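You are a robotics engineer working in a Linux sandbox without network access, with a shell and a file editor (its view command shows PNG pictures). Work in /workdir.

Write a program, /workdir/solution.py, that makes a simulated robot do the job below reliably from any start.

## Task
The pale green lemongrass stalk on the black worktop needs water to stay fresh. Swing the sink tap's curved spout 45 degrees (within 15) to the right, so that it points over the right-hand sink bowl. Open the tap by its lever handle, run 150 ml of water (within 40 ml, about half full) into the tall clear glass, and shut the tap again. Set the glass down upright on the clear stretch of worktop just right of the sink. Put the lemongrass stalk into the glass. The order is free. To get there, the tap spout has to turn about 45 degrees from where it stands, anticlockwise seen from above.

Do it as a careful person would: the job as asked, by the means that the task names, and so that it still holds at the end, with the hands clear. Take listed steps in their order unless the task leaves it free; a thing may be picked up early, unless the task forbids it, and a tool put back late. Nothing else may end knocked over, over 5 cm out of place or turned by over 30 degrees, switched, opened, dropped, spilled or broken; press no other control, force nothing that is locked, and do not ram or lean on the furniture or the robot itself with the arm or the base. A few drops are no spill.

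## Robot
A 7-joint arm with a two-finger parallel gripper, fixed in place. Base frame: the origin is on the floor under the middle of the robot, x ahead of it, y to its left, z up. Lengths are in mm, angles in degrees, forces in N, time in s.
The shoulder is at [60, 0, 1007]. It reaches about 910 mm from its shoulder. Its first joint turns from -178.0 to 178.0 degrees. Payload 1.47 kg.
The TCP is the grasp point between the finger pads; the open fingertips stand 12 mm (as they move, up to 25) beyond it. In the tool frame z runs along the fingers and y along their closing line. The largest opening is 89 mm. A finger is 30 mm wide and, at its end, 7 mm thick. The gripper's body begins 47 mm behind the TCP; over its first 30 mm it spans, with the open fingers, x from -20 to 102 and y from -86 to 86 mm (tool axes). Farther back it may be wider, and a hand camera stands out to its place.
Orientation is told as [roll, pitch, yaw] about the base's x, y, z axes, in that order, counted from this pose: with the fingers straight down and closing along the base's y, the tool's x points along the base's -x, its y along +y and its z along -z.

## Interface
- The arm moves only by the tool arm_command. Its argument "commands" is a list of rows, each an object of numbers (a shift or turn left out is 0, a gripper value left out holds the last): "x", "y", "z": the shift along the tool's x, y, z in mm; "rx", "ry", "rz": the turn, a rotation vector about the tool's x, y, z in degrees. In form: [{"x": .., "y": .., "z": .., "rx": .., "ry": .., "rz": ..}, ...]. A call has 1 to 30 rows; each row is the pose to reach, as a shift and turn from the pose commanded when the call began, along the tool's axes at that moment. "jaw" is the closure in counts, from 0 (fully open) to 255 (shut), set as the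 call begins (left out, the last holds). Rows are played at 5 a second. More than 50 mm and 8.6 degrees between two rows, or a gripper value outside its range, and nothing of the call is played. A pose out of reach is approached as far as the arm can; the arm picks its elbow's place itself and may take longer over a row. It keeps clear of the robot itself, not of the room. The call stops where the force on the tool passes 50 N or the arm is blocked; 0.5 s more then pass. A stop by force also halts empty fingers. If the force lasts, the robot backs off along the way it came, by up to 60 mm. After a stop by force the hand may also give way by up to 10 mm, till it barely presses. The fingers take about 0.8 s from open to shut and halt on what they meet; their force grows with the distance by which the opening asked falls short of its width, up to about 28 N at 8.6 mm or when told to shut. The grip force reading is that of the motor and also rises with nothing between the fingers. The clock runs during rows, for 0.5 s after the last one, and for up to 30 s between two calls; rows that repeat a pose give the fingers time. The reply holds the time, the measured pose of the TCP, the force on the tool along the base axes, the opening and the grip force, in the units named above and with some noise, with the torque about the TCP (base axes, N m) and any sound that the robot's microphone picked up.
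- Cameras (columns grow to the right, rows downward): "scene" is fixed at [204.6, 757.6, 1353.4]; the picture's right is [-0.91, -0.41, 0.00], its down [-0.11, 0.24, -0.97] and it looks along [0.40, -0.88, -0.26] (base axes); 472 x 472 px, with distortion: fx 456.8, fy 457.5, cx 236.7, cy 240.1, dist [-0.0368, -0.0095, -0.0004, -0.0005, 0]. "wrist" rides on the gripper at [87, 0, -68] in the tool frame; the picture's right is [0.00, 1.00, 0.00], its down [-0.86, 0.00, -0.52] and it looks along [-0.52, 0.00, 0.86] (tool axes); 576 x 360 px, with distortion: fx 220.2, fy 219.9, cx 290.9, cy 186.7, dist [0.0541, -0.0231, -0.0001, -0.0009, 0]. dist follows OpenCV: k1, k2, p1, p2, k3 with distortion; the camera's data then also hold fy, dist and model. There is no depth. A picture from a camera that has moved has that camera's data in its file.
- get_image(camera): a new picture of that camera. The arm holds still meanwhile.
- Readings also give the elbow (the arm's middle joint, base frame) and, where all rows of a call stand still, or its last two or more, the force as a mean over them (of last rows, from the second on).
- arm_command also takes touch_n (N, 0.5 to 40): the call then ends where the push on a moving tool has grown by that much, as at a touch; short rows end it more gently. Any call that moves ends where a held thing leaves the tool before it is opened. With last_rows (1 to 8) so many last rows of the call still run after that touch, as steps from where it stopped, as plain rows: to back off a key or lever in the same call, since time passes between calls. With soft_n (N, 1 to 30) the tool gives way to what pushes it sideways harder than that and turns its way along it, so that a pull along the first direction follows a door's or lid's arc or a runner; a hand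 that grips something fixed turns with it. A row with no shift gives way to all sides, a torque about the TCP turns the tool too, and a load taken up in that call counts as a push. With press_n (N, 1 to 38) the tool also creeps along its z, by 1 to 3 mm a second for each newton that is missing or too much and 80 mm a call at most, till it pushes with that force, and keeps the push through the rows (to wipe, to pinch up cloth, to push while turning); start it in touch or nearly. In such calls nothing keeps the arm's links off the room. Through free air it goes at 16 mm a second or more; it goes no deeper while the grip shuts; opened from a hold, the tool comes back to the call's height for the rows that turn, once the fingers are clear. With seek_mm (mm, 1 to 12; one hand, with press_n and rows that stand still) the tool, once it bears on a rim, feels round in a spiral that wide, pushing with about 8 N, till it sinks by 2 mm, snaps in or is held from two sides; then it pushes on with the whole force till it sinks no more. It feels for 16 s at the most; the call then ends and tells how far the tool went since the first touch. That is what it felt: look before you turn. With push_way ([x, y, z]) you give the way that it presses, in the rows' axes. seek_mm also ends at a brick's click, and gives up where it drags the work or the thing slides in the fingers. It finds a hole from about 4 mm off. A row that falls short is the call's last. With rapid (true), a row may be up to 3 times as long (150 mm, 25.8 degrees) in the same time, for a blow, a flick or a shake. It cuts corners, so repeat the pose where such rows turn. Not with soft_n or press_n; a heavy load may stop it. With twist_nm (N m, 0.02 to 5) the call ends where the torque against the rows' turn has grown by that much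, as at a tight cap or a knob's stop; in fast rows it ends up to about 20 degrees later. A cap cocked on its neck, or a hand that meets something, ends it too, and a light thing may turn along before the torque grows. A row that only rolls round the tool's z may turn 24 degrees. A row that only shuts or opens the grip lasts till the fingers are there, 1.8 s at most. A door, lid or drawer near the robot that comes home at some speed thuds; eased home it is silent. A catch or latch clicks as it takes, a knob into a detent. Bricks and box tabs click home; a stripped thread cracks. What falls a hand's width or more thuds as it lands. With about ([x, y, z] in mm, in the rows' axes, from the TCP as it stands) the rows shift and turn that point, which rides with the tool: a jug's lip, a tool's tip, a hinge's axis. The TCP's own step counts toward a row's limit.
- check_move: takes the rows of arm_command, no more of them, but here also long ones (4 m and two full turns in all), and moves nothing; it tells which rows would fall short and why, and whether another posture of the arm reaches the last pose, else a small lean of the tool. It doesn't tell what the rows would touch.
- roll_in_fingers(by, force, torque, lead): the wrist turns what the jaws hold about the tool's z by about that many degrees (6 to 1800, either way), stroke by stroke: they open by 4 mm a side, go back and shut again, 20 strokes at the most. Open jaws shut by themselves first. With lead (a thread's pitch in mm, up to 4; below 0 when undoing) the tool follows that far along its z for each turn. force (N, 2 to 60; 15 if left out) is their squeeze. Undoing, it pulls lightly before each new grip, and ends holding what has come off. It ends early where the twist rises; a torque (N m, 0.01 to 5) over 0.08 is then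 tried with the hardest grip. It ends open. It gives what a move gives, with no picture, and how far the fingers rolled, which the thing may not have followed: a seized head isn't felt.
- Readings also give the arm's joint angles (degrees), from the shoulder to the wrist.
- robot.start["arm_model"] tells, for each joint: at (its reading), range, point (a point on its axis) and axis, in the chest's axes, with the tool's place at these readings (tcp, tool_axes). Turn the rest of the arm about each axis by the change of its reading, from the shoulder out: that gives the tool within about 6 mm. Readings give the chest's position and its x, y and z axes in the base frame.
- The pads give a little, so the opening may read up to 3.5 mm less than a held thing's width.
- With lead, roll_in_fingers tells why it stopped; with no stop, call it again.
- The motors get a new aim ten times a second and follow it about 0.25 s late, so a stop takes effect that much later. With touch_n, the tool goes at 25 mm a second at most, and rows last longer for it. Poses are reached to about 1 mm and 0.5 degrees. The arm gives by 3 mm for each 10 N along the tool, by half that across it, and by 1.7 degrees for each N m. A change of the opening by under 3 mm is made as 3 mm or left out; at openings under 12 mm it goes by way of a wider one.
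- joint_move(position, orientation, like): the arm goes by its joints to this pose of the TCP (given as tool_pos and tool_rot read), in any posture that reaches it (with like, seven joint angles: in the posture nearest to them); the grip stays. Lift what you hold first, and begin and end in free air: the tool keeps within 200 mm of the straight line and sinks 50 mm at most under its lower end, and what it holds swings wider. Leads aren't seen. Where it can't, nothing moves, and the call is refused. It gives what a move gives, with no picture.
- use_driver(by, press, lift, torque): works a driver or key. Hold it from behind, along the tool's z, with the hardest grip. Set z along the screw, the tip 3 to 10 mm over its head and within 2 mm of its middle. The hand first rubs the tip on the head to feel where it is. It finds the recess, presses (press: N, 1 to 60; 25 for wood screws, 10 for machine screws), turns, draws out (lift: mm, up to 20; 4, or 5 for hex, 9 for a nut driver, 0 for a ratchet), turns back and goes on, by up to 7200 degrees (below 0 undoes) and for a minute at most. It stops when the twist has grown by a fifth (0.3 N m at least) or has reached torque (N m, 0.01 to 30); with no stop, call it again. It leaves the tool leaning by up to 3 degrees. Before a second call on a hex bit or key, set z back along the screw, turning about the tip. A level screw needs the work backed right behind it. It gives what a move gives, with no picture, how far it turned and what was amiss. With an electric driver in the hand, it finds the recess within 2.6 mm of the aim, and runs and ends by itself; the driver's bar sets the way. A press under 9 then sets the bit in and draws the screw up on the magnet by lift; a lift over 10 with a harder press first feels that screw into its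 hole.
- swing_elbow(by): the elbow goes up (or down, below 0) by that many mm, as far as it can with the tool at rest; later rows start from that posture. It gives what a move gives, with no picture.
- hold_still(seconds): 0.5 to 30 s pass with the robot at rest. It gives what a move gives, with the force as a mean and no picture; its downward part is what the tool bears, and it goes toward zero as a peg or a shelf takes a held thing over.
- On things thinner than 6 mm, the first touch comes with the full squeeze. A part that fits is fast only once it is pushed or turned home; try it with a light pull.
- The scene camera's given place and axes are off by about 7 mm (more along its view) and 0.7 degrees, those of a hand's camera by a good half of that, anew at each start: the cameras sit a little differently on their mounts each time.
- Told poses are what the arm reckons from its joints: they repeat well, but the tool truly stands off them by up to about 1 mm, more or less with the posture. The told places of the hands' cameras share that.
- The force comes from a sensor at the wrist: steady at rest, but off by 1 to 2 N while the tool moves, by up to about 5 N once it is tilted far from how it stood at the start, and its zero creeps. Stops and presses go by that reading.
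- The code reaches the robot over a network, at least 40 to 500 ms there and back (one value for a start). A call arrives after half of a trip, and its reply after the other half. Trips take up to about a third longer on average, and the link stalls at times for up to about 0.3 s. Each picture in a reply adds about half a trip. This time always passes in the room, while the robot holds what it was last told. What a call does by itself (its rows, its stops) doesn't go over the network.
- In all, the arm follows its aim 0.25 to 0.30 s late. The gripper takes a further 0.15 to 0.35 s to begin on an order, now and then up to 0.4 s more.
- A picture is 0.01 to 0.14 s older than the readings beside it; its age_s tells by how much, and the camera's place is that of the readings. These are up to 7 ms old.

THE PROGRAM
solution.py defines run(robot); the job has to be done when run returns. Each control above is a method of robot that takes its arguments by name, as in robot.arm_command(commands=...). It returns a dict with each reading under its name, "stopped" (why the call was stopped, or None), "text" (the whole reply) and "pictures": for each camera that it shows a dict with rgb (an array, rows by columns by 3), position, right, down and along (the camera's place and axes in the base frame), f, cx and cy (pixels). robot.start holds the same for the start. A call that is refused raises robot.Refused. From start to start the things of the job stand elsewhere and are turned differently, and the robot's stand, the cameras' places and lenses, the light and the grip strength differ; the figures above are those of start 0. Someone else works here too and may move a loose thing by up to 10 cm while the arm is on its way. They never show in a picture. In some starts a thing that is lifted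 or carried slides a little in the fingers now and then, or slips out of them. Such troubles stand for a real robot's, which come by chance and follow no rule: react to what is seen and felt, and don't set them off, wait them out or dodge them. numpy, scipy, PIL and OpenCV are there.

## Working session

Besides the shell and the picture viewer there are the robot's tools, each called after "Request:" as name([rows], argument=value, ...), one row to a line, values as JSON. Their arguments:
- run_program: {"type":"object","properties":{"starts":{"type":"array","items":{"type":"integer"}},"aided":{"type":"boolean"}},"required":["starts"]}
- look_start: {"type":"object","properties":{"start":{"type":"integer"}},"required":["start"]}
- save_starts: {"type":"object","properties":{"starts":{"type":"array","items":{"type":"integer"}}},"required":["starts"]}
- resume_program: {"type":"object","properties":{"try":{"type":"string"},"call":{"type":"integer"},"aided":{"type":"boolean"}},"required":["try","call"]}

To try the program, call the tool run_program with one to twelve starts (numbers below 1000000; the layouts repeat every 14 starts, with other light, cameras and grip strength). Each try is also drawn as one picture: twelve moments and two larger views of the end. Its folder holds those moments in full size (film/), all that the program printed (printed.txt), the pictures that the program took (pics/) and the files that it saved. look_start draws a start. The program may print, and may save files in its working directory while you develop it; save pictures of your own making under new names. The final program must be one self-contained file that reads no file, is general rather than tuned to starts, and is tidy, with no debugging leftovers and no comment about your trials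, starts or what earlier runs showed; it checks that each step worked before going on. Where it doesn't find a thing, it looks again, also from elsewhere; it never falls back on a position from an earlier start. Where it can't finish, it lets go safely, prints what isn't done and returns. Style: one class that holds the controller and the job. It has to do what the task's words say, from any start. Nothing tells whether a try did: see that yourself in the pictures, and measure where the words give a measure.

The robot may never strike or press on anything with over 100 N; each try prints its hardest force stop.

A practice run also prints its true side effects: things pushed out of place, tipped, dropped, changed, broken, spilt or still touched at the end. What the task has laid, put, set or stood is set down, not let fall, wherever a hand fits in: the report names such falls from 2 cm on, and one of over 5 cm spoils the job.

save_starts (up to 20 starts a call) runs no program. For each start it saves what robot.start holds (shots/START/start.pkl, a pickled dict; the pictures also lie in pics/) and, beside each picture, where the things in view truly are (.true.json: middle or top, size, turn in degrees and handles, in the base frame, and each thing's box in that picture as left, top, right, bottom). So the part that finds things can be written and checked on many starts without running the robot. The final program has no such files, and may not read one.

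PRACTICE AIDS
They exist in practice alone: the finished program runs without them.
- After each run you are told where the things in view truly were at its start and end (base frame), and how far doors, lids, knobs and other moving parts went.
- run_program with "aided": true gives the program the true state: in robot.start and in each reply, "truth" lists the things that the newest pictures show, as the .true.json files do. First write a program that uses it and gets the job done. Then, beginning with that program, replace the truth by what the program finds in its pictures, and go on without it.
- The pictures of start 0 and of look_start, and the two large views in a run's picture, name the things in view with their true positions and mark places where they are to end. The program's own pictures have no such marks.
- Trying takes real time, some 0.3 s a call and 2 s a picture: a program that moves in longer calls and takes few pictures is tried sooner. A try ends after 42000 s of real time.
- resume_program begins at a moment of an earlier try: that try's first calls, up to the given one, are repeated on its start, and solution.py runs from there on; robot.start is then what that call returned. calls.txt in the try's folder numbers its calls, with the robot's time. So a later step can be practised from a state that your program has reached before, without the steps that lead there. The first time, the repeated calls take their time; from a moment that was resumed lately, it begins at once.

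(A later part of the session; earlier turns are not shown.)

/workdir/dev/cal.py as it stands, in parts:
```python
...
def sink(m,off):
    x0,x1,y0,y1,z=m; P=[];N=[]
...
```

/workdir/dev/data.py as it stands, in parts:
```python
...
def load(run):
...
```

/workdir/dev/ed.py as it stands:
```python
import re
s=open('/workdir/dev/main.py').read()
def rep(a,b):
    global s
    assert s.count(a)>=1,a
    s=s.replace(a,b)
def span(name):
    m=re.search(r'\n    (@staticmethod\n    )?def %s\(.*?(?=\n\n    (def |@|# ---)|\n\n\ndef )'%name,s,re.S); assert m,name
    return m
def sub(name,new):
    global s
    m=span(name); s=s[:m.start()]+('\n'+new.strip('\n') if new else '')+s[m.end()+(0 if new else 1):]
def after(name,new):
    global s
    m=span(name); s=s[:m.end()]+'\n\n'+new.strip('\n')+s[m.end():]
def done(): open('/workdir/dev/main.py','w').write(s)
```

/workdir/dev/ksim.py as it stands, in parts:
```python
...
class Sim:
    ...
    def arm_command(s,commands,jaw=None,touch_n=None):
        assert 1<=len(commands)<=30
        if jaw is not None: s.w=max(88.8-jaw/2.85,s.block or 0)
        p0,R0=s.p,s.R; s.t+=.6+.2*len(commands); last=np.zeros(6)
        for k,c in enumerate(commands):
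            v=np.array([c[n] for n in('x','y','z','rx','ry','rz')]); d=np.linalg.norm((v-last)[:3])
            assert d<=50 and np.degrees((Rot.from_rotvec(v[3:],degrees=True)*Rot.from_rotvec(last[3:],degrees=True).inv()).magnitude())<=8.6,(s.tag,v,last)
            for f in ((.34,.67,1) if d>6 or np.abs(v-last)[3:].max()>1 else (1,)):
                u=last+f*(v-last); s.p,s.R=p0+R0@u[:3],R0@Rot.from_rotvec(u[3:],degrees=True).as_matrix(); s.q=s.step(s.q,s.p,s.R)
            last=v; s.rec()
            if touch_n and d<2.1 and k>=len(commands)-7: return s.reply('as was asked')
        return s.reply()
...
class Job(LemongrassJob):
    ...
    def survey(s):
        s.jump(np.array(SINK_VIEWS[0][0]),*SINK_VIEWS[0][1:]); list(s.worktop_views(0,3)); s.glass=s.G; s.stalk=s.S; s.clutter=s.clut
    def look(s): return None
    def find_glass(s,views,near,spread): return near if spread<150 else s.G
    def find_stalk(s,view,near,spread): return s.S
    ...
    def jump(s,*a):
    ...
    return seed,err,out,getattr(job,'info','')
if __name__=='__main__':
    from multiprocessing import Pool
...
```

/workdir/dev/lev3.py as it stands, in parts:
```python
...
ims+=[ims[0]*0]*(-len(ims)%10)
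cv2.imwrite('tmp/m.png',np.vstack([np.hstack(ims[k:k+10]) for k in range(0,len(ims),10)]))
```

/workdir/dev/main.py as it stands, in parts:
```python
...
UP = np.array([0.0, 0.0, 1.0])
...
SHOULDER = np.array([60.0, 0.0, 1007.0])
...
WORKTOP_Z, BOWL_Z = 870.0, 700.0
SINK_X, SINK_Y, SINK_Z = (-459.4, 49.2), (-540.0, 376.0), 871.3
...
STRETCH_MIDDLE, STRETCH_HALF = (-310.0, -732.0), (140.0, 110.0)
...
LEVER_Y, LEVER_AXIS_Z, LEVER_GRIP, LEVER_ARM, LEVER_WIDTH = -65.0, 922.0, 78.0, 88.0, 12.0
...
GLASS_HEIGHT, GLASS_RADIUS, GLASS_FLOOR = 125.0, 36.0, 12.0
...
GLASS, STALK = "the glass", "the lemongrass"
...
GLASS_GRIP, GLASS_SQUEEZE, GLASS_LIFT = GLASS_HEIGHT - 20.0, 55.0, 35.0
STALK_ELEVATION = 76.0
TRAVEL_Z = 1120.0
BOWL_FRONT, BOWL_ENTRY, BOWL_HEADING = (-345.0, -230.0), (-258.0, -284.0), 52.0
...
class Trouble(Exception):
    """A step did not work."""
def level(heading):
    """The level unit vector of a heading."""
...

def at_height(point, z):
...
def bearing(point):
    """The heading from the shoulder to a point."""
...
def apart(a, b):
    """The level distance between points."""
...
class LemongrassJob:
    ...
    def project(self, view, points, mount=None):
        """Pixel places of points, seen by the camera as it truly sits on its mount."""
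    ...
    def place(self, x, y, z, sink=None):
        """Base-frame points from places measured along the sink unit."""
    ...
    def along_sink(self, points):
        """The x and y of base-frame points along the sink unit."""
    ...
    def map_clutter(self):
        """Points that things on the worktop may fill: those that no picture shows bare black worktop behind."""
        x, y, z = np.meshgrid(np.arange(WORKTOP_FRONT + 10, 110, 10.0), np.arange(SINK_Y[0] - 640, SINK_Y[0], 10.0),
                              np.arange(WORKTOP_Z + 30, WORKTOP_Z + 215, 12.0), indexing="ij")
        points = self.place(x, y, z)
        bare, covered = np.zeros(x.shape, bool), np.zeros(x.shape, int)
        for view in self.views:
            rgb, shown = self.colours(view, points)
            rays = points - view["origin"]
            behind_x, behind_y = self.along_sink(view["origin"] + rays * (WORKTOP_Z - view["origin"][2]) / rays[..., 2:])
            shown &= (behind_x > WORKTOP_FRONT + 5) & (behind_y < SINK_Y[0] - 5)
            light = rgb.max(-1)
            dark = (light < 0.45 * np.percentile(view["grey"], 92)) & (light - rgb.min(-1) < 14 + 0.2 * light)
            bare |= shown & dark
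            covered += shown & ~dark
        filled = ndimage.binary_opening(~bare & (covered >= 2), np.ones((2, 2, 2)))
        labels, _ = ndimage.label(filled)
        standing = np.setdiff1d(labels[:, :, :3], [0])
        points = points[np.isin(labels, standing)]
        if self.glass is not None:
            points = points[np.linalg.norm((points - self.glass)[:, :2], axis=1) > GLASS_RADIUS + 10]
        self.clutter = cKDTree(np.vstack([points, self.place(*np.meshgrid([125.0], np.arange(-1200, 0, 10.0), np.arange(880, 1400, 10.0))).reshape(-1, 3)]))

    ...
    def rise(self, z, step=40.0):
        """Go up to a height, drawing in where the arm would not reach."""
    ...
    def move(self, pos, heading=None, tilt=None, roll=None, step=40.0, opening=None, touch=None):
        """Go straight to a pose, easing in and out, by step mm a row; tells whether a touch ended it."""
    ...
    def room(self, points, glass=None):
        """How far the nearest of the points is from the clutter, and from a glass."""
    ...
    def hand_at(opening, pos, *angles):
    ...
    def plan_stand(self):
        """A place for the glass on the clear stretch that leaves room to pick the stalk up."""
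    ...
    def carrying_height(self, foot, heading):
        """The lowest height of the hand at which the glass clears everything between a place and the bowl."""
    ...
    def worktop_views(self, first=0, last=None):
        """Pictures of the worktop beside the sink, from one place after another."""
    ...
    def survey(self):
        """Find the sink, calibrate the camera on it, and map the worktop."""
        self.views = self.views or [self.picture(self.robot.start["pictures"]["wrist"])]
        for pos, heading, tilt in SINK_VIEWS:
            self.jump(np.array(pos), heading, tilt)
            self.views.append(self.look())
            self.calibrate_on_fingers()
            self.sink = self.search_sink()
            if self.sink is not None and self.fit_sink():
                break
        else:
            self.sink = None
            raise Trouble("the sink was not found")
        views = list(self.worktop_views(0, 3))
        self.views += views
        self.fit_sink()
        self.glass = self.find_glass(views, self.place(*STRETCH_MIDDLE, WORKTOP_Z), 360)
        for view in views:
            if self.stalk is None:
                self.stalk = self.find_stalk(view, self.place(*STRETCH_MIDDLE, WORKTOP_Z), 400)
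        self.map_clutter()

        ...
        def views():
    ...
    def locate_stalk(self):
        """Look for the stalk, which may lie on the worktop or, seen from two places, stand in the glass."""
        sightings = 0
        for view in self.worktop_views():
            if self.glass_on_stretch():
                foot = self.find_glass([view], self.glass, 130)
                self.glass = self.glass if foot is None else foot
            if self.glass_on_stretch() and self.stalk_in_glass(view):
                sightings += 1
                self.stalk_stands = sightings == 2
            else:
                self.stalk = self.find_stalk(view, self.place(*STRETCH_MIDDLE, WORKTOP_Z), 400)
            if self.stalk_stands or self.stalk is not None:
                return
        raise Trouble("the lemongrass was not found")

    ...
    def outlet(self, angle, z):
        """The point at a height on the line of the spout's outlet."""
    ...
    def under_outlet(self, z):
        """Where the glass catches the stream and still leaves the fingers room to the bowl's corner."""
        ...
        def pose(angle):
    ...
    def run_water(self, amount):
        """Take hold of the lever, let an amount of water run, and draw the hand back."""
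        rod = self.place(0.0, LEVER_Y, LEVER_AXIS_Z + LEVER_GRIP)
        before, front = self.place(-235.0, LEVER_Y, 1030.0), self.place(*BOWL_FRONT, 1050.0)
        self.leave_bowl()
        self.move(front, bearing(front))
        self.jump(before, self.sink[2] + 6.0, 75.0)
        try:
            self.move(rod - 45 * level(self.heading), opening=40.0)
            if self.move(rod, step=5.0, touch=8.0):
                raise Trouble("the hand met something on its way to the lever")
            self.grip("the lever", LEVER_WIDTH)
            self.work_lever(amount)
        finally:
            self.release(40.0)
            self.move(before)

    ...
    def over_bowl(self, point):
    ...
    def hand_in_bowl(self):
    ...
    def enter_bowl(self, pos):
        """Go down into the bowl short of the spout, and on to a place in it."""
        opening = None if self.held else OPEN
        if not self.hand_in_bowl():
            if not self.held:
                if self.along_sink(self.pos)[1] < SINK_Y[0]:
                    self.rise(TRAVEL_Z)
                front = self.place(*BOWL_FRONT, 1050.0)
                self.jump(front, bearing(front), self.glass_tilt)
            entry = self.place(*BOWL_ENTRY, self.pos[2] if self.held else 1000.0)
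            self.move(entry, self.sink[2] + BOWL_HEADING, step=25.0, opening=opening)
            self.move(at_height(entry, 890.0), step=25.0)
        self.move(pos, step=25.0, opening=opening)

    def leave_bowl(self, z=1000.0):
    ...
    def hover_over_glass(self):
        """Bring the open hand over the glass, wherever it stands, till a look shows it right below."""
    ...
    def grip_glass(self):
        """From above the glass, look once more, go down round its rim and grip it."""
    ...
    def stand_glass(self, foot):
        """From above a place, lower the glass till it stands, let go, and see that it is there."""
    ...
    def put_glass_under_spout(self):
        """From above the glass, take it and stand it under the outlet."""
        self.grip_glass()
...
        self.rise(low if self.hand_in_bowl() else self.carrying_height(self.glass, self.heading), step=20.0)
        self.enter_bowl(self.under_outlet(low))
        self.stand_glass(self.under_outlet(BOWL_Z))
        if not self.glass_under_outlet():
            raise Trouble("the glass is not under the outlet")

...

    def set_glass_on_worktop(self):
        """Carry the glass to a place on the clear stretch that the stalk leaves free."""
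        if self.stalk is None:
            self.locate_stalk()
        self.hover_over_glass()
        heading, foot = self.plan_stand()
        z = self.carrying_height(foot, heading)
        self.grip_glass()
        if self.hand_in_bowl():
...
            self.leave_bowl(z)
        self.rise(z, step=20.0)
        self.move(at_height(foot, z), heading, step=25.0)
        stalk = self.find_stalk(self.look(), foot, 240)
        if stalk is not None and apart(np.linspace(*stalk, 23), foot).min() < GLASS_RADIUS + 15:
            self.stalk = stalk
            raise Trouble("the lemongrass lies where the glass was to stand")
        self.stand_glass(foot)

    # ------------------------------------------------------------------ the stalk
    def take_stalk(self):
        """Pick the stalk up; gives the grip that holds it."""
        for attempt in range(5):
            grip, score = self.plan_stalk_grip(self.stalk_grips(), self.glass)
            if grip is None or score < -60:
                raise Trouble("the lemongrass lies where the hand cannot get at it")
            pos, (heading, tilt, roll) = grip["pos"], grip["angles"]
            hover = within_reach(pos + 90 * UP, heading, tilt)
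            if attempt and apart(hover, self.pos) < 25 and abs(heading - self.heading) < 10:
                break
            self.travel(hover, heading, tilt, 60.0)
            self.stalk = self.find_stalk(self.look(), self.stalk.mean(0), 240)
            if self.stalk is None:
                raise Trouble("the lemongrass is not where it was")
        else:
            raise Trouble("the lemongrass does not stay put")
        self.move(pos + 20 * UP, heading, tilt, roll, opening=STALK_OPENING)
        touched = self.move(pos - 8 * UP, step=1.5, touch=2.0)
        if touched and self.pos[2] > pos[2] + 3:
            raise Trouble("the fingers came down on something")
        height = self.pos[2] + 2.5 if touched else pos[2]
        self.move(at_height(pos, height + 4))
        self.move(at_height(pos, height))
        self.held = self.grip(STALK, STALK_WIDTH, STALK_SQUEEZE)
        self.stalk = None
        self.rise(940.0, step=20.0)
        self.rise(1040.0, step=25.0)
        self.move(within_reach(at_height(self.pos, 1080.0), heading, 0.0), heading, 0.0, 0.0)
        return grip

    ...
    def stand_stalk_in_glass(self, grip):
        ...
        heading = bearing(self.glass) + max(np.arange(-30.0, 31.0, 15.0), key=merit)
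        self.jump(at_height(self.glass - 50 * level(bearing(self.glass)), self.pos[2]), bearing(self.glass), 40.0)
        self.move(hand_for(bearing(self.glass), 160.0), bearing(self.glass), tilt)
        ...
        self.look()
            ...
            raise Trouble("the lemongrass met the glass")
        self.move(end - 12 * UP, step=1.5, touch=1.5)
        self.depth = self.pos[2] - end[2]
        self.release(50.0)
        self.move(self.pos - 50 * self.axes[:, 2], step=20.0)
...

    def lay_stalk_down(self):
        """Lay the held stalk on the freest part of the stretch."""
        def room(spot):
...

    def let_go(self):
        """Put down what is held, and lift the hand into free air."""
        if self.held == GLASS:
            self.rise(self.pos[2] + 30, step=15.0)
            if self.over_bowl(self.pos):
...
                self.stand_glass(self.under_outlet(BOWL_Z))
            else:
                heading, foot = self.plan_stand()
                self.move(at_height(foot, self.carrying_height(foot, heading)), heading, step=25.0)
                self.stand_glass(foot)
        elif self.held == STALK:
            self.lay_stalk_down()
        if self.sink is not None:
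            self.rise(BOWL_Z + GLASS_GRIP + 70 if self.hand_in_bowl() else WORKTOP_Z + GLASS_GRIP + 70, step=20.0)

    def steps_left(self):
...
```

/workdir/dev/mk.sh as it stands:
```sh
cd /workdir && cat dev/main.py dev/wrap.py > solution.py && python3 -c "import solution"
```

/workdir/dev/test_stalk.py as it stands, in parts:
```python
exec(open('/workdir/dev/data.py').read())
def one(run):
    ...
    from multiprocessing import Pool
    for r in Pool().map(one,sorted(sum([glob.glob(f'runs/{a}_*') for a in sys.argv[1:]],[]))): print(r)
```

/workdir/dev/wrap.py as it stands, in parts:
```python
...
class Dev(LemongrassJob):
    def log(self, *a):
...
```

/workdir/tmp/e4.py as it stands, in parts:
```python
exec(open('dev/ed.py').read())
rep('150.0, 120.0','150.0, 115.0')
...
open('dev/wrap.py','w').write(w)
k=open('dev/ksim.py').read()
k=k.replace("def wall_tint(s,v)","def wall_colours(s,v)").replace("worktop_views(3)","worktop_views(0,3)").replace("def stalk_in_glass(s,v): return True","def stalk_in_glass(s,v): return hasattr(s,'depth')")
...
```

```bash
cd /workdir; echo == 24; awk '/STEP set_glass/{c++} c==1' runs/019_start24/log.txt | grep -v HELD | cut -c1-260 | head -22; echo == 22; grep -B6 -A8 "was blocked" runs/019_start22/log.txt | grep -v -E "HELD|TRUE" | cut -c1-200; echo == 20;  awk '/STEP place_stalk/{c++} c==1' runs/019_start20/log.txt | cut -c1-200; grep "TRUE lemon" runs/019_start20/log.txt; echo == 16; awk '/STEP place_stalk/{c++} c==1' runs/019_start16/log.txt | cut -c1-200 | tail -12;  grep "TRUE lemon" runs/019_start16/log.txt
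```

```text
== 24
[109.9] STEP set_glass_on_worktop
[111.3] enter_bowl:862 3 [682.7  58.  875.1] h52 t30 e1.0 F [-0.4, -0.7, -0.7] w 88.8 0.1 j [ 40  36 -50 103  69  54 -96] 
[111.3] GLASS [682.2  59.6 700. ] 0.68
[112.9] grip_glass:899 3 [682.3  59.2 850.3] h52 t30 e0.5 F [-0.1, -0.5, -0.7] w 88.8 0.0 j [ 39  38 -47 103  71  52 -98] 
[112.9] GLASS [681.7  59.1 700. ] 0.69
[116.1] grip_glass:902 12 [681.4  59.9 805. ] h52 t30 e0.9 F [-0.2, -0.6, -0.8] w 88.8 0.0 j [  36   42  -43  103   76   50 -103] 
[119.0]    TRUE tall glass [681.0, 60.0, 763.0] -15.0 0
[119.0] grip:596 4 [681.4  59.8 805.3] h52 t30 e0.3 F [-0.1, -0.3, 1.5] w 65.9 26.6 j [  36   42  -43  103   76   50 -103] 
[120.6] rise:551 5 [681.   59.3 839.3] h52 t30 e1.0 F [-0.1, -0.6, -4.7] w 65.6 25.9 j [ 38  38 -47 104  72  52 -99] 
[123.3] leave_bowl:866 10 [551.7 -70.3 890. ] h52 t30 e1.0 F [-0.2, -0.5, -4.7] w 65.6 24.9 j [  45   13  -65  127   56   51 -108] 
[126.8] leave_bowl:867 14 [ 551.5  -72.6 1165.2] h52 t30 e1.3 F [-0.4, -0.6, -4.5] w 65.6 25.6 j [ 48 -11 -61  97  18  76 -69] 
[132.4] set_glass_on_worktop:954 23 [ 563.  -548.  1165.7] h-40 t30 e46.3 F [0.8, 0.5, -4.2] w 65.6 25.9 j [-40  55 -58  18  57  85 -15] ['out of reach, approached as far as the arm can: row 21 (row 21: the arm is stretched; short by 20.0 mm and 4.0 degrees)']
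[132.4] STEP FAILED set_glass_on_worktop
[132.4] STEP let_go
[135.0] rise:551 6 [ 531.1 -512.2 1195.2] h-40 t30 e0.9 F [1.3, 0.4, -4.1] w 65.6 25.6 j [-17  39 -65  52  49  79 -24] 
[136.8] let_go:1065 6 [ 545.1 -553.5 1178.9] h-45 t30 e47.4 F [1.2, 0.5, -3.7] w 65.6 25.2 j [-40  52 -55  20  52  85 -11] ['out of reach, approached as far as the arm can: row 4 (row 4: the arm is stretched; short by 24.0 mm and 2.0 degrees)']
[136.8] STEP FAILED let_go
[136.8] STEP let_go
[138.7] rise:551 6 [ 513.7 -516.5 1209.3] h-45 t30 e1.0 F [1.3, 0.3, -3.8] w 65.6 25.6 j [-19  36 -60  52  41  77 -18] 
[140.7] let_go:1065 7 [ 537.2 -556.2 1187.7] h-49 t30 e52.2 F [1.2, 0.7, -3.9] w 65.6 25.7 j [-42  51 -45  18  42  85  -7] ['out of reach, approached as far as the arm can: row 4 (row 4: the arm is stretched; short by 12.0 mm and 0.0 degrees)']
[140.7] STEP FAILED let_go
[140.7] STEP let_go
== 22
[59.8] release:603 4 [632.2 107.1 804.9] h52 t30 e0.1 F [0.1, -0.3, 0.4] w 88.9 0.0 j [ -2  26  11 118  49  22 -89] 
[61.6] stand_glass:915 6 [631.  107.4 875.5] h52 t30 e1.0 F [0.3, -0.4, 0.2] w 88.9 0.0 j [  0  17   7 118  41  29 -80] 
[61.6] GLASS [631.9 106.8 700. ] 0.83
[64.4] leave_bowl:866 10 [503.  -21.9 889.8] h52 t30 e0.9 F [0.4, -0.4, 0.3] w 88.9 0.0 j [-12  -5   0 141  46  39 -99] 
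[66.4] leave_bowl:867 7 [501.9 -22.1 999.8] h52 t30 e0.3 F [0.5, -0.5, 0.1] w 88.9 0.1 j [-14 -15   0 133  34  54 -85] 
[69.3] run_water:796 9 [ 416.3   31.1 1048.6] h5 t30 e2.1 F [0.2, -0.5, 0.0] w 88.9 0.1 j [-18 -51  19 153  25  48 -20] ['stops so far: 1', "stopped in row 9: the arm was blocked (arm near the robot's
[69.3] STEP FAILED fill_glass
[69.3] STEP let_go
[69.3] STEP fill_glass
[70.6] jump [ 415.2   31.9 1050.1] h5 t30 e0.2 j [  5 -48   0 154   0  45   0]
[73.6] enter_bowl:860 12 [ 502.1  -22.1 1000.5] h52 t30 e0.5 F [0.4, -0.2, 0.0] w 88.9 0.1 j [ 35 -23 -45 135  14  47 -70] ['stops so far: 1']
[75.6] enter_bowl:861 7 [502.3 -22.3 889.7] h52 t30 e0.5 F [0.4, -0.4, -0.1] w 88.9 0.1 j [ 48 -10 -59 143  34  33 -91] ['stops so far: 1']
[78.2] enter_bowl:862 10 [631.2 107.6 874.6] h52 t30 e1.1 F [0.8, -0.3, 0.1] w 88.9 0.1 j [ 51  26 -50 116  66  44 -93] ['stops so far: 1']
[78.2] GLASS [631.9 108.3 700. ] 0.86
== 20
[154.4] STEP place_stalk
[156.7] rise:551 4 [ 531.6 -396.  1120.3] h-40 t40 e0.7 F [1.0, -0.7, -1.2] w 88.7 0.1 j [-22   0 -18 110   0  31   0] 
[160.8] jump [ 400.7 -428.4 1119.5] h-205 t0 e0.7 j [-39  17 -16  71   4  93 151]
[162.9] take_stalk:973 6 [ 401.5 -427.9  987.9] h-205 t0 e0.7 F [-0.1, -0.6, 0.1] w 60.0 0.0 j [-41  14 -12  96   3  70 151] 
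[162.9] STALK (array([ 437.8, -444.5,  876.5]), 155, -5.789473684210526, 216)
[165.4]    TRUE lemongrass stalk [398.0, -405.0, 877.0] 155.0 0
[165.4] take_stalk:979 4 [ 410.3 -430.9  917. ] h-205 t0 e1.1 F [-0.3, -0.6, -0.2] w 36.8 0.1 j [-41  19 -12 101   4  60 151] 
[168.2]    TRUE lemongrass stalk [386.0, -392.0, 877.0] 155.0 0
[168.2] take_stalk:980 19 [ 410.5 -432.2  906.5] h-205 t0 e17.0 F [0.2, -0.5, 0.5] w 36.8 0.2 j [-41  20 -12 102   5  59 151] ["stopped in row 10: the force on the tool changed by as much as was asked
[168.2] STEP FAILED place_stalk
[168.2] STEP let_go
[171.0] rise:551 9 [ 410.5 -431.5 1044.6] h-205 t0 e0.8 F [0.0, -0.7, -0.6] w 36.8 0.1 j [-40  16 -14  85   4  80 152] 
[0.0]    TRUE lemongrass stalk [440.0, -446.0, 877.0] 155.0 0
[165.4]    TRUE lemongrass stalk [398.0, -405.0, 877.0] 155.0 0
[168.2]    TRUE lemongrass stalk [386.0, -392.0, 877.0] 155.0 0
[226.2]    TRUE lemongrass stalk [550.0, -409.0, 987.0] -37.0 69
== 16
[162.5] take_stalk:985 3 [ 408.2 -430.5  896.6] h66 t0 e0.7 F [0.4, 0.0, 0.2] w 36.5 0.1 j [ -49   20   -2  103    1   57 -118] 
[164.7]    TRUE tall glass [553.0, -523.0, 933.0] 7.0 1
[164.7]    TRUE lemongrass stalk [392.0, -469.0, 877.0] 66.0 1
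[164.7] grip:596 4 [ 408.3 -430.7  896.8] h66 t0 e0.3 F [0.5, 0.1, 0.0] w 12.7 9.0 j [ -49   20   -2  103    1   57 -118] 
[166.5]    TRUE tall glass [554.0, -525.0, 933.0] 6.0 1
[166.5]    HELD lemongrass stalk [-40.9   0.1  19.9] [66.0, 1] tool tilt 0.1
[166.5] rise:551 5 [ 408.4 -431.5  939.8] h66 t0 e1.0 F [0.3, 0.0, -0.1] w 12.7 9.4 j [ -49   17   -2   99    1   63 -118] 
[168.7]    TRUE tall glass [554.0, -525.0, 933.0] 5.0 1
[168.7]    HELD lemongrass stalk [-19.    1.4 163.2] [65.0, 0] tool tilt 0.3
[170.5] rise:551 7 [ 408.1 -431.4 1040.1] h66 t0 e0.3 F [0.4, 0.0, 0.1] w 8.4 0.0 j [ -49   15   -2   86    1   79 -118] 
[170.5] STEP FAILED place_stalk
[170.5] STEP let_go
[0.0]    TRUE lemongrass stalk [393.0, -469.0, 877.0] 66.0 0
[164.7]    TRUE lemongrass stalk [392.0, -469.0, 877.0] 66.0 1
[195.3]    TRUE lemongrass stalk [401.0, -449.0, 877.0] 65.0 0
[226.1]    TRUE lemongrass stalk [567.0, -539.0, 987.0] -47.0 69
[227.9]    TRUE lemongrass stalk [567.0, -539.0, 987.0] -46.0 69
```

```bash
cd /workdir && cat > dev/held.py <<'E'
import sys,re,glob,numpy as np
for run in sorted(sum([glob.glob(f'/workdir/runs/{a}_*') for a in sys.argv[1:]],[])):
    last=None;o=[];prev=False
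    for l in open(run+'/log.txt'):
        m=re.match(r'\[([\d.]+)\]\s+HELD (\w+) \w+ \[(.*?)\] \[(.*?), (.*?)\] tool tilt (.*)',l)
        if ' grip:' in l: last=None
        if not m: continue
        p=np.array(m[3].split(),float)
        if last is None: last=p; t0=float(m[1])
        elif np.linalg.norm(p-last)>2.6: o.append(f'+{float(m[1])-t0:.0f}s:{m[2]}{(p-last).round().astype(int)}t{m[5]}/{m[6]}'); last=p
    if o: print(run[14:],' '.join(o))
E
python3 dev/held.py 019; cat > dev/test_clutter.py <<'E'
exec(open('/workdir/dev/data.py').read())
def one(run):
    job,V=load(run); job.glass=job.G; job.map_clutter(); P=job.clutter.data; x,y=job.along_sink(P)
    H=np.zeros((75,70),np.uint8); k=(y>SINK_Y[0]-670)&(y<SINK_Y[0]+20)&(x<120)
    np.maximum.at(H,(((120-x[k])/10).astype(int),((SINK_Y[0]+20-y[k])/10).astype(int)),(P[k,2]-840).clip(0,255).astype(np.uint8))
    im=cv2.applyColorMap(cv2.resize(H,None,fx=3,fy=3,interpolation=0),cv2.COLORMAP_TURBO)
    for c,r in(((-310,-1042),135),((-60,-672),35),((-30,-972),55),(job.along_sink(job.G),36)): cv2.circle(im,(int((SINK_Y[0]+20-c[1])*.3),int((120-c[0])*.3)),int(r*.3),(255,255,255),1)
    cv2.putText(im,run[5:],(2,215),0,.4,(255,255,255)); return im
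if __name__=='__main__':
    from multiprocessing import Pool
    ims=Pool().map(one,sorted(sum([glob.glob(f'runs/{a}_*') for a in sys.argv[1:]],[]))); ims+=[ims[0]*0]*(-len(ims)%8)
    cv2.imwrite('tmp/m.png',np.vstack([np.hstack(ims[k:k+8]) for k in range(0,len(ims),8)]))
E
python3 dev/test_clutter.py 018 019
```

```text
019_start16 +3s:tall[-2  0  2]t0/30.0 +10s:tall[1 0 6]t3/30.1 +2s:lemongrass[ 22   1 143]t0/0.3
019_start19 +16s:tall[ 1 -1  2]t1/30.1 +11s:lemongrass[0 0 4]t42/39.7
019_start20 +17s:lemongrass[3 1 0]t76/64.2
019_start26 +10s:tall[1 0 2]t2/39.8
```

View /workdir/tmp/m.png

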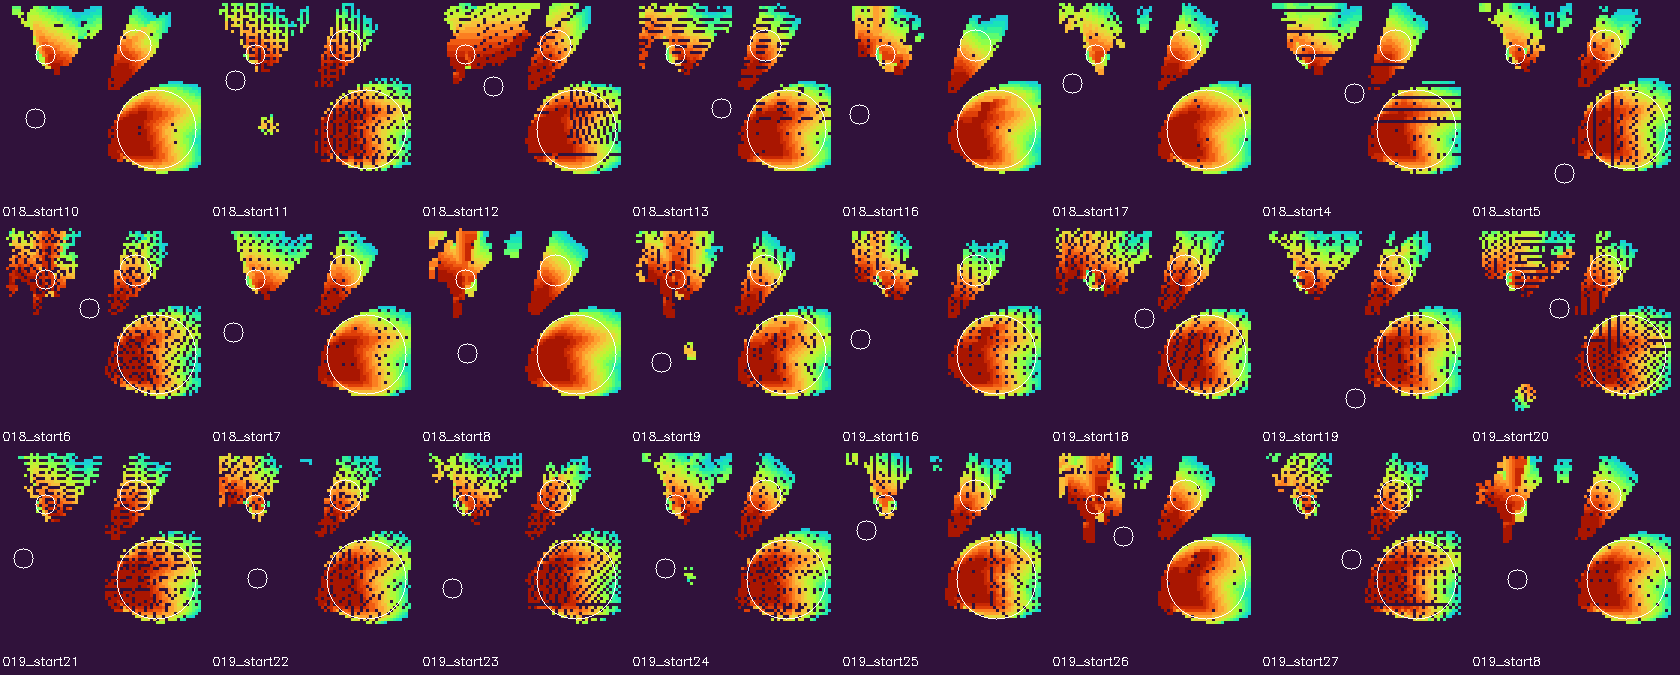

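```bash
cd /workdir && cat > tmp/a.py <<'E'
exec(open('/workdir/dev/data.py').read())
ims=[]
for run in ('018_start11','018_start9','019_start20','019_start24','019_start27','019_start25'):
    job,V=load('runs/'+run); job.glass=job.G; job.map_clutter(); P=job.clutter.data; x,y=job.along_sink(P); P=P[x<115]
    from scipy.sparse.csgraph import connected_components
    t=cKDTree(P); n,lab=connected_components(t.sparse_distance_matrix(t,13)); s=np.bincount(lab)
    print(run,[(int(s[k]),int((P[lab==k,2]<905).sum()),P[lab==k].mean(0).round().tolist()) for k in np.argsort(-s)[:6]])
    if run in('019_start24','018_start11'):
        x,y=job.along_sink(P); Q=P[(x<-200)&(y>-850)]
        for v in V[2:5]:
            im=cv2.imread(v['file'])
            for p in job.project(v,Q)[::3]: cv2.circle(im,tuple(p.astype(int)),1,(0,0,255),-1)
            ims.append(im)
cv2.imwrite('tmp/m.png',np.vstack([np.hstack(ims[:3]),np.hstack(ims[3:])]))
E
python3 tmp/a.py; grep -E "TRUE tall|stand_glass|release" runs/019_start16/log.txt | tail -22 | cut -c1-140
```

```text
018_start11 [(7687, 617, [500.0, -823.0, 972.0]), (2280, 220, [766.0, -749.0, 969.0]), (1989, 122, [811.0, -472.0, 964.0]), (204, 17, [508.0, -506.0, 951.0]), (64, 6, [865.0, -622.0, 927.0])]
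018_start9 [(7340, 587, [504.0, -821.0, 971.0]), (3414, 180, [819.0, -468.0, 979.0]), (2095, 210, [764.0, -745.0, 967.0]), (84, 0, [514.0, -503.0, 969.0])]
019_start20 [(7541, 605, [500.0, -722.0, 972.0]), (2440, 126, [824.0, -382.0, 973.0]), (2178, 154, [758.0, -649.0, 976.0]), (174, 13, [361.0, -388.0, 965.0]), (44, 0, [898.0, -654.0, 942.0])]
019_start24 [(7281, 589, [500.0, -821.0, 971.0]), (2153, 209, [765.0, -747.0, 969.0]), (1926, 156, [813.0, -490.0, 958.0]), (70, 6, [510.0, -502.0, 938.0]), (22, 0, [902.0, -355.0, 943.0])]
019_start27 [(7263, 592, [501.0, -770.0, 971.0]), (2147, 186, [766.0, -699.0, 968.0]), (1357, 107, [819.0, -405.0, 958.0]), (26, 0, [903.0, -302.0, 936.0])]
019_start25 [(7452, 589, [499.0, -822.0, 972.0]), (2208, 198, [768.0, -752.0, 969.0]), (1213, 81, [810.0, -462.0, 956.0]), (54, 0, [897.0, -351.0, 954.0]), (12, 6, [894.0, -627.0, 906.0]), (8, 0, [864.0, -632.0, 930.0])]
[177.6]    TRUE tall glass [554.0, -525.0, 933.0] 0.0 1
[177.6]    TRUE tall glass [553.0, -525.0, 933.0] 0.0 1
[181.5]    TRUE tall glass [553.0, -524.0, 933.0] -3.0 1
[183.5]    TRUE tall glass [553.0, -525.0, 933.0] -4.0 1
[183.5]    TRUE tall glass [552.0, -524.0, 933.0] -4.0 1
[185.9]    TRUE tall glass [554.0, -523.0, 933.0] -5.0 1
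[190.4]    TRUE tall glass [552.0, -524.0, 933.0] -8.0 1
[191.9]    TRUE tall glass [552.0, -525.0, 933.0] -9.0 1
[193.3]    TRUE tall glass [554.0, -525.0, 933.0] -10.0 1
[195.3]    TRUE tall glass [554.0, -523.0, 933.0] -11.0 1
[197.1]    TRUE tall glass [552.0, -524.0, 933.0] -12.0 1
[199.2]    TRUE tall glass [554.0, -525.0, 933.0] -13.0 1
[200.8]    TRUE tall glass [554.0, -525.0, 933.0] -14.0 1
[205.4]    TRUE tall glass [554.0, -525.0, 933.0] -17.0 1
[207.8]    TRUE tall glass [552.0, -524.0, 933.0] -18.0 1
[207.8]    TRUE tall glass [552.0, -524.0, 933.0] -19.0 1
[209.6]    TRUE tall glass [554.0, -525.0, 933.0] -19.0 1
[212.0]    TRUE tall glass [553.0, -523.0, 933.0] -21.0 1
[213.4]    TRUE tall glass [554.0, -524.0, 933.0] -22.0 1
[219.5]    TRUE tall glass [552.0, -524.0, 933.0] -25.0 1
[223.9]    TRUE tall glass [553.0, -524.0, 933.0] -29.0 0
[226.1] release:603 4 [ 554.7 -528.6 1036.9] h-47 t76 e0.1 F [0.3, -0.1, 0.4] w 50.0 0.0 j [-46  29  -1 111   0 -37   1] 
```

View /workdir/tmp/m.png

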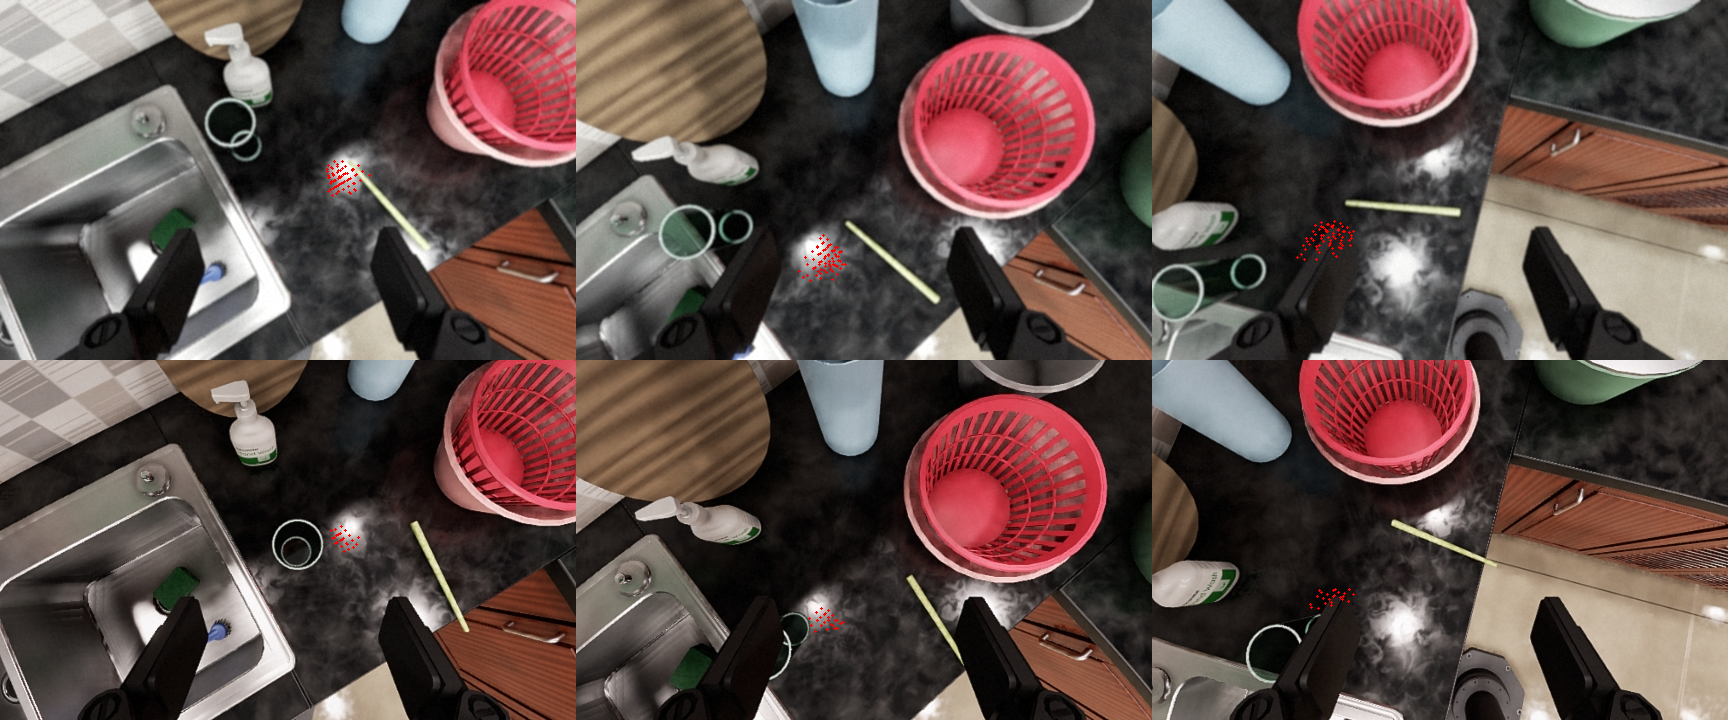

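```bash
cd /workdir && for r in runs/019_* runs/018_*; do echo -n "$(basename $r): "; grep -E "enter_bowl|leave_bowl" $r/log.txt | grep -E " w (6|7)[0-9]" | grep -oE "\[ ?[0-9. -]+\] h" | awk '{gsub(/[\[\]h]/,""); if ($3>950) printf "%d ", $3-975}'; echo; done | tr '\n' ';'; sed -n '/def plan_glass_grip/,/# ----.*finding/p' dev/main.py
```

```text
019_start16: 35 35 ;019_start18: 35 35 35 ;019_start19: 35 34 35 ;019_start20: 34 36 ;019_start21: 35 34 ;019_start22: 35 35 ;019_start23: 34 34 ;019_start24: 33 35 190 ;019_start25: 34 34 ;019_start26: 189 34 ;019_start27: 35 35 ;019_start8: 35 33 ;018_start10: 45 44 ;018_start11: 44 45 ;018_start12: 139 46 ;018_start13: 44 44 45 ;018_start16: ;018_start17: 45 46 ;018_start4: 44 46 44 ;018_start5: 45 44 45 ;018_start6: 190 45 ;018_start7: 44 46 ;018_start8: 44 ;018_start9: 44 45 ;    def plan_glass_grip(self, foot, tilts):
        """The heading and tilt that hold a glass at a place on the worktop with most room to spare."""
        grip, options = foot + GLASS_GRIP * UP, []
        for turn, tilt in itertools.product(np.arange(-60.0, 61.0, 15.0), tilts):
            heading = bearing(foot) + turn
            if reachable(grip + 70 * UP, heading, tilt):
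                gap = self.room(self.hand_at(OPEN, grip, heading, tilt))
                options.append((min(gap, 35.0) - 0.1 * abs(turn) - 0.3 * (tilt - tilts[0]), heading, tilt))
        return max(options, default=None)

    def stalk_grips(self):
        """The ways to grip the lying stalk; the end that is to go into the glass lies behind the hand."""
        grips = []
        for (low, high), merit in ((self.stalk, 0.0), (self.stalk[::-1], -24.0)):
            way = (high - low) / STALK_LENGTH
            for length, tilt, lean in itertools.product((152.0, 140.0, 170.0, 190.0), (0.0, -12.0, -25.0, 12.0), (0.0, 7.0)):
                spot = low + length * way
                turn = wrap(np.degrees(np.arctan2(way[1], way[0])) - bearing(spot))
                angles = (bearing(spot) + np.clip(turn, -WRIST_TURN, WRIST_TURN), tilt, -lean * np.sign(turn))
                pos = spot - STALK_DEPTH * tool_axes(*angles)[:, 2] + (0.26 * abs(tilt) + 0.3 * lean) * UP
                if reachable(pos + 20 * UP, *angles):
                    hand = np.vstack([self.hand_at(STALK_OPENING, pos + lift * UP, *angles) for lift in (0, 45, 90)])
                    grips.append({"pos": pos, "angles": angles, "length": length, "hand": hand, "gap": self.room(hand),
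                                  "merit": merit - 0.1 * abs(length - 152) - 0.4 * abs(tilt) - 0.8 * lean})
        return grips

    def plan_stalk_grip(self, grips, glass):
        """The best of the grips with the glass standing at a place, and its score."""
        gaps = [min(grip["gap"], self.room_by_glass(grip["hand"], glass)) for grip in grips]
        scores = [min(gap, 30.0) + grip["merit"] - 100 * (gap < 6) for gap, grip in zip(gaps, grips)]
        return (grips[int(np.argmax(scores))], max(scores)) if grips else (None, 0.0)

    def plan_stand(self):
        """A place for the glass on the clear stretch that leaves room to pick the stalk up."""
        grips, options = self.stalk_grips(), []
        stalk = np.linspace(*self.stalk, 23)
        stalk = np.vstack([stalk, stalk - np.clip(apart(stalk[11], SHOULDER) - 620, 0, 70) * level(bearing(stalk[11]))])
        for dx, dy in itertools.product(*(np.linspace(10 - half, half - 10, 9) for half in STRETCH_HALF)):
            foot = self.place(STRETCH_MIDDLE[0] + dx, STRETCH_MIDDLE[1] + dy, WORKTOP_Z)
            gap = min(apart(stalk, foot).min(), self.room(foot + np.outer([40, 80, 120], UP))) - GLASS_RADIUS
            hold = self.plan_glass_grip(foot, [self.glass_tilt]) if gap > 20 else None
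            if hold:
                score = hold[0] + self.plan_stalk_grip(grips, foot)[1] + 0.5 * min(gap, 50.0) - 0.06 * np.hypot(dx, dy)
                score -= 0.2 * max(600.0 - apart(foot, SHOULDER), 0.0)
                options.append((score, hold[1], foot))
        if not options:
            raise Trouble("there is no room for the glass on the worktop")
        return max(options, key=lambda option: option[0])[1:]

    def carrying_height(self, foot, heading):
        """The lowest height of the hand at which the glass clears everything between a place and the bowl."""
        for lift in (GLASS_LIFT, 90.0, 140.0):
            z = WORKTOP_Z + GLASS_GRIP + lift
            way = np.linspace(np.r_[at_height(foot, z), heading], np.r_[self.place(*BOWL_ENTRY, z), self.sink[2] + BOWL_HEADING], 25)
            hands = np.array([self.hand_at(2 * GLASS_RADIUS, pose[:3], pose[3], self.glass_tilt) for pose in way])
            if min(self.room(hands), self.room(way[:, :3] - GLASS_GRIP * UP) - GLASS_RADIUS) > 15:
                return z
        return WORKTOP_Z + GLASS_GRIP + 190.0

    # ------------------------------------------------------------------ finding
```

```bash
cd /workdir && cat > tmp/e5.py <<'E'
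exec(open('dev/ed.py').read())
sub('carrying_height','''
    def plan_carry(self, foot, heading):
        """The (position, heading) stops that take the glass low from a place to the bowl, round what stands between."""
        z, options = WORKTOP_Z + GLASS_GRIP + GLASS_LIFT, []
        first, last = np.r_[at_height(foot, z), heading], np.r_[self.place(*BOWL_ENTRY, z), self.sink[2] + BOWL_HEADING]
        bends = [self.place(x, y, z) for x, y in itertools.product((-260, -330, -400), (-560, -640, -720))]
        for bend in [[]] + [[np.r_[pos, bearing(pos)]] for pos in bends]:
            stops = [first, *bend, last]
            cost = 60.0 * len(bend)
            for start, end in zip(stops, stops[1:]):
                way = np.linspace(start, end, 16)
                gaps = [min(self.room(self.hand_at(2 * GLASS_RADIUS, pose[:3], pose[3], self.glass_tilt)),
                            self.room(pose[:3] - np.outer([0, 50, 100], UP)) - GLASS_RADIUS) for pose in way]
                cost += apart(start, end) * (1 + 0.05 * np.mean(np.clip(25 - np.array(gaps), 0, None) ** 2))
            options.append((cost, [(stop[:3], stop[3]) for stop in stops]))
        return min(options, key=lambda option: option[0])[1]
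''')
rep('''        low = BOWL_Z + GLASS_GRIP + GLASS_LIFT
        self.rise(low if self.hand_in_bowl() else self.carrying_height(self.glass, self.heading), step=20.0)
        self.enter_bowl(self.under_outlet(low))
        self.stand_glass(self.under_outlet(BOWL_Z))
''','''        self.rise(self.pos[2] + GLASS_LIFT, step=15.0)
        for stop in stops:
            self.move(*stop, step=25.0)
        self.stand_glass_in_bowl()
''')
rep('''        """From above the glass, take it and stand it under the outlet."""
        self.grip_glass()
''','''        """From above the glass, take it and stand it under the outlet."""
        stops = [] if self.hand_in_bowl() else self.plan_carry(self.glass, self.heading)[1:-1]
        self.grip_glass()
''')
after('stand_glass','''
    def stand_glass_in_bowl(self):
        self.enter_bowl(self.under_outlet(BOWL_Z + GLASS_GRIP + GLASS_LIFT))
        self.stand_glass(self.under_outlet(BOWL_Z))
''')
sub('set_glass_on_worktop','''
    def set_glass_on_worktop(self):
        """Carry the glass to a place on the clear stretch that the stalk leaves free."""
        if self.stalk is None:
            self.locate_stalk()
        self.hover_over_glass()
        heading, foot = self.plan_stand()
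        stops = self.plan_carry(foot, heading)[-2::-1] if self.hand_in_bowl() else [(at_height(foot, CARRY_Z), heading)]
        self.grip_glass()
        self.rise(self.pos[2] + GLASS_LIFT, step=15.0)
        self.leave_bowl(CARRY_Z)
        for stop in stops:
            self.move(*stop, step=25.0)
        stalk = self.find_stalk(self.look(), foot, 240)
        if stalk is not None and apart(np.linspace(*stalk, 23), foot).min() < GLASS_RADIUS + 15:
            self.stalk = stalk
            raise Trouble("the lemongrass lies where the glass was to stand")
        self.stand_glass(foot)
''')
rep('''        z, options = WORKTOP_Z + GLASS_GRIP + GLASS_LIFT, []
        first, last = np.r_[at_height(foot, z), heading], np.r_[self.place(*BOWL_ENTRY, z), self.sink[2] + BOWL_HEADING]
        bends = [self.place(x, y, z) for''','''        first = np.r_[at_height(foot, CARRY_Z), heading]
        last = np.r_[self.place(*BOWL_ENTRY, CARRY_Z), self.sink[2] + BOWL_HEADING]
        options = []
        bends = [self.place(x, y, CARRY_Z) for''')
rep('TRAVEL_Z = 1120.0','TRAVEL_Z, CARRY_Z = 1120.0, WORKTOP_Z + GLASS_GRIP + GLASS_LIFT')
sub('let_go','''
    def let_go(self):
        """Put down what is held, and lift the hand into free air."""
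        if self.held == GLASS and self.over_bowl(self.pos):
            self.rise(BOWL_Z + GLASS_GRIP + GLASS_LIFT, step=15.0)
            self.stand_glass_in_bowl()
        elif self.held == GLASS:
            heading, foot = self.plan_stand()
            self.rise(CARRY_Z, step=15.0)
            self.move(at_height(foot, CARRY_Z), heading, step=25.0)
            self.stand_glass(foot)
        elif self.held == STALK:
            self.lay_stalk_down()
        if self.sink is not None:
            self.rise((BOWL_Z if self.hand_in_bowl() else WORKTOP_Z) + GLASS_GRIP + 70, step=20.0)
''')
rep('''        standing = np.setdiff1d(labels[:, :, :3], [0])
''','''        standing = np.setdiff1d(labels[:, :, :3], np.r_[0, np.flatnonzero(np.bincount(labels.ravel()) < 400)])
''')
rep('self.worktop_views(0, 3)','self.worktop_views()')
rep('''        self.glass = self.find_glass(views, self.place(*STRETCH_MIDDLE, WORKTOP_Z), 360)
        for view in views:
''','''        self.glass = self.find_glass(views, self.place(*STRETCH_MIDDLE, WORKTOP_Z), 360)
        for view in views[::-1]:
''')
rep('''        before, front = self.place(-235.0, LEVER_Y, 1030.0), self.place(*BOWL_FRONT, 1050.0)
''','''        before, front = self.place(-235.0, LEVER_Y, 1030.0), self.bowl_front()
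''')
rep('''                front = self.place(*BOWL_FRONT, 1050.0)
                self.jump(front, bearing(front), self.glass_tilt)''','''                self.jump(self.bowl_front(), bearing(self.bowl_front()), self.glass_tilt)''')
after('glass_on_stretch','''
    def bowl_front(self):
        """A place over the bowl where the hand can turn, clear of the spout and of the robot itself."""
        front = self.place(*BOWL_FRONT, 1050.0)
        return front + max(385.0 - apart(front, SHOULDER), 0.0) * level(bearing(front))
''')
rep('''        self.move(end - 12 * UP, step=1.5, touch=1.5)
        self.depth = self.pos[2] - end[2]
''','''        if not self.move(end - 12 * UP, step=1.5, touch=1.5) or self.pos[2] < end[2] - 9:
            raise Trouble("the lemongrass did not meet the glass's floor")
        self.depth = self.pos[2] - end[2]
''')
rep('height = self.pos[2] + 2.5 if touched','height = self.pos[2] + 2.0 if touched')
done()
k=open('dev/ksim.py').read()
k=k.replace("worktop_views(0,3)","worktop_views()").replace("if touch_n and d<2.1 and k>=len(commands)-7","if touch_n and d<2.1 and len(commands)>14 and k>=len(commands)-7")
k=k.replace("if touch_n and d<2.1 and len(commands)>14 and k>=len(commands)-7","if touch_n and d<2.1 and k>=len(commands)-7")
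open('dev/ksim.py','w').write(k)
E
python3 tmp/e5.py && sh dev/mk.sh && python3 dev/ksim.py 0 120
```

```text
elbow [(15, 1122, 'pull_lever'), (55, 1122, 'pull_lever'), (93, 1122, 'pull_lever'), (104, 1122, 'pull_lever'), (17, 1123, 'pull_lever')]
j5 [(14, -78, 'grip_glass'), (21, -78, 'grip_glass'), (23, -78, 'grip_glass'), (27, -78, 'grip_glass'), (37, -78, 'grip_glass')]
j7 [(20, -167, 'Jtake_stalk'), (23, -167, 'take_stalk'), (30, -167, 'take_stalk'), (72, -167, 'take_stalk'), (98, -167, 'Jtake_stalk')]
j6 [(48, -81, 'stand_stalk_in_glass'), (31, -74, 'stand_stalk_in_glass'), (74, -73, 'stand_stalk_in_glass'), (28, -72, 'stand_stalk_in_glass'), (59, -71, 'stand_stalk_in_glass')]
j4 [(48, -162, 'stand_stalk_in_glass'), (79, -160, 'grip_glass'), (12, -159, 'Jrun_water'), (30, -159, 'Jrun_water'), (34, -159, 'Jrun_water')]
clut [(54, 4, 'take_stalk'), (28, 12, 'rise'), (116, 16, 'take_stalk'), (8, 27, 'take_stalk'), (35, 28, 'take_stalk')]
cab [(57, 36, 'Jtake_stalk'), (60, 37, 'Jtake_stalk'), (54, 40, 'Jtake_stalk'), (98, 44, 'Jtake_stalk'), (93, 47, 'Jtake_stalk')]
spout [(0, 16, 'run_water'), (1, 16, 'run_water'), (2, 16, 'run_water'), (3, 16, 'run_water'), (4, 16, 'run_water')]
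```

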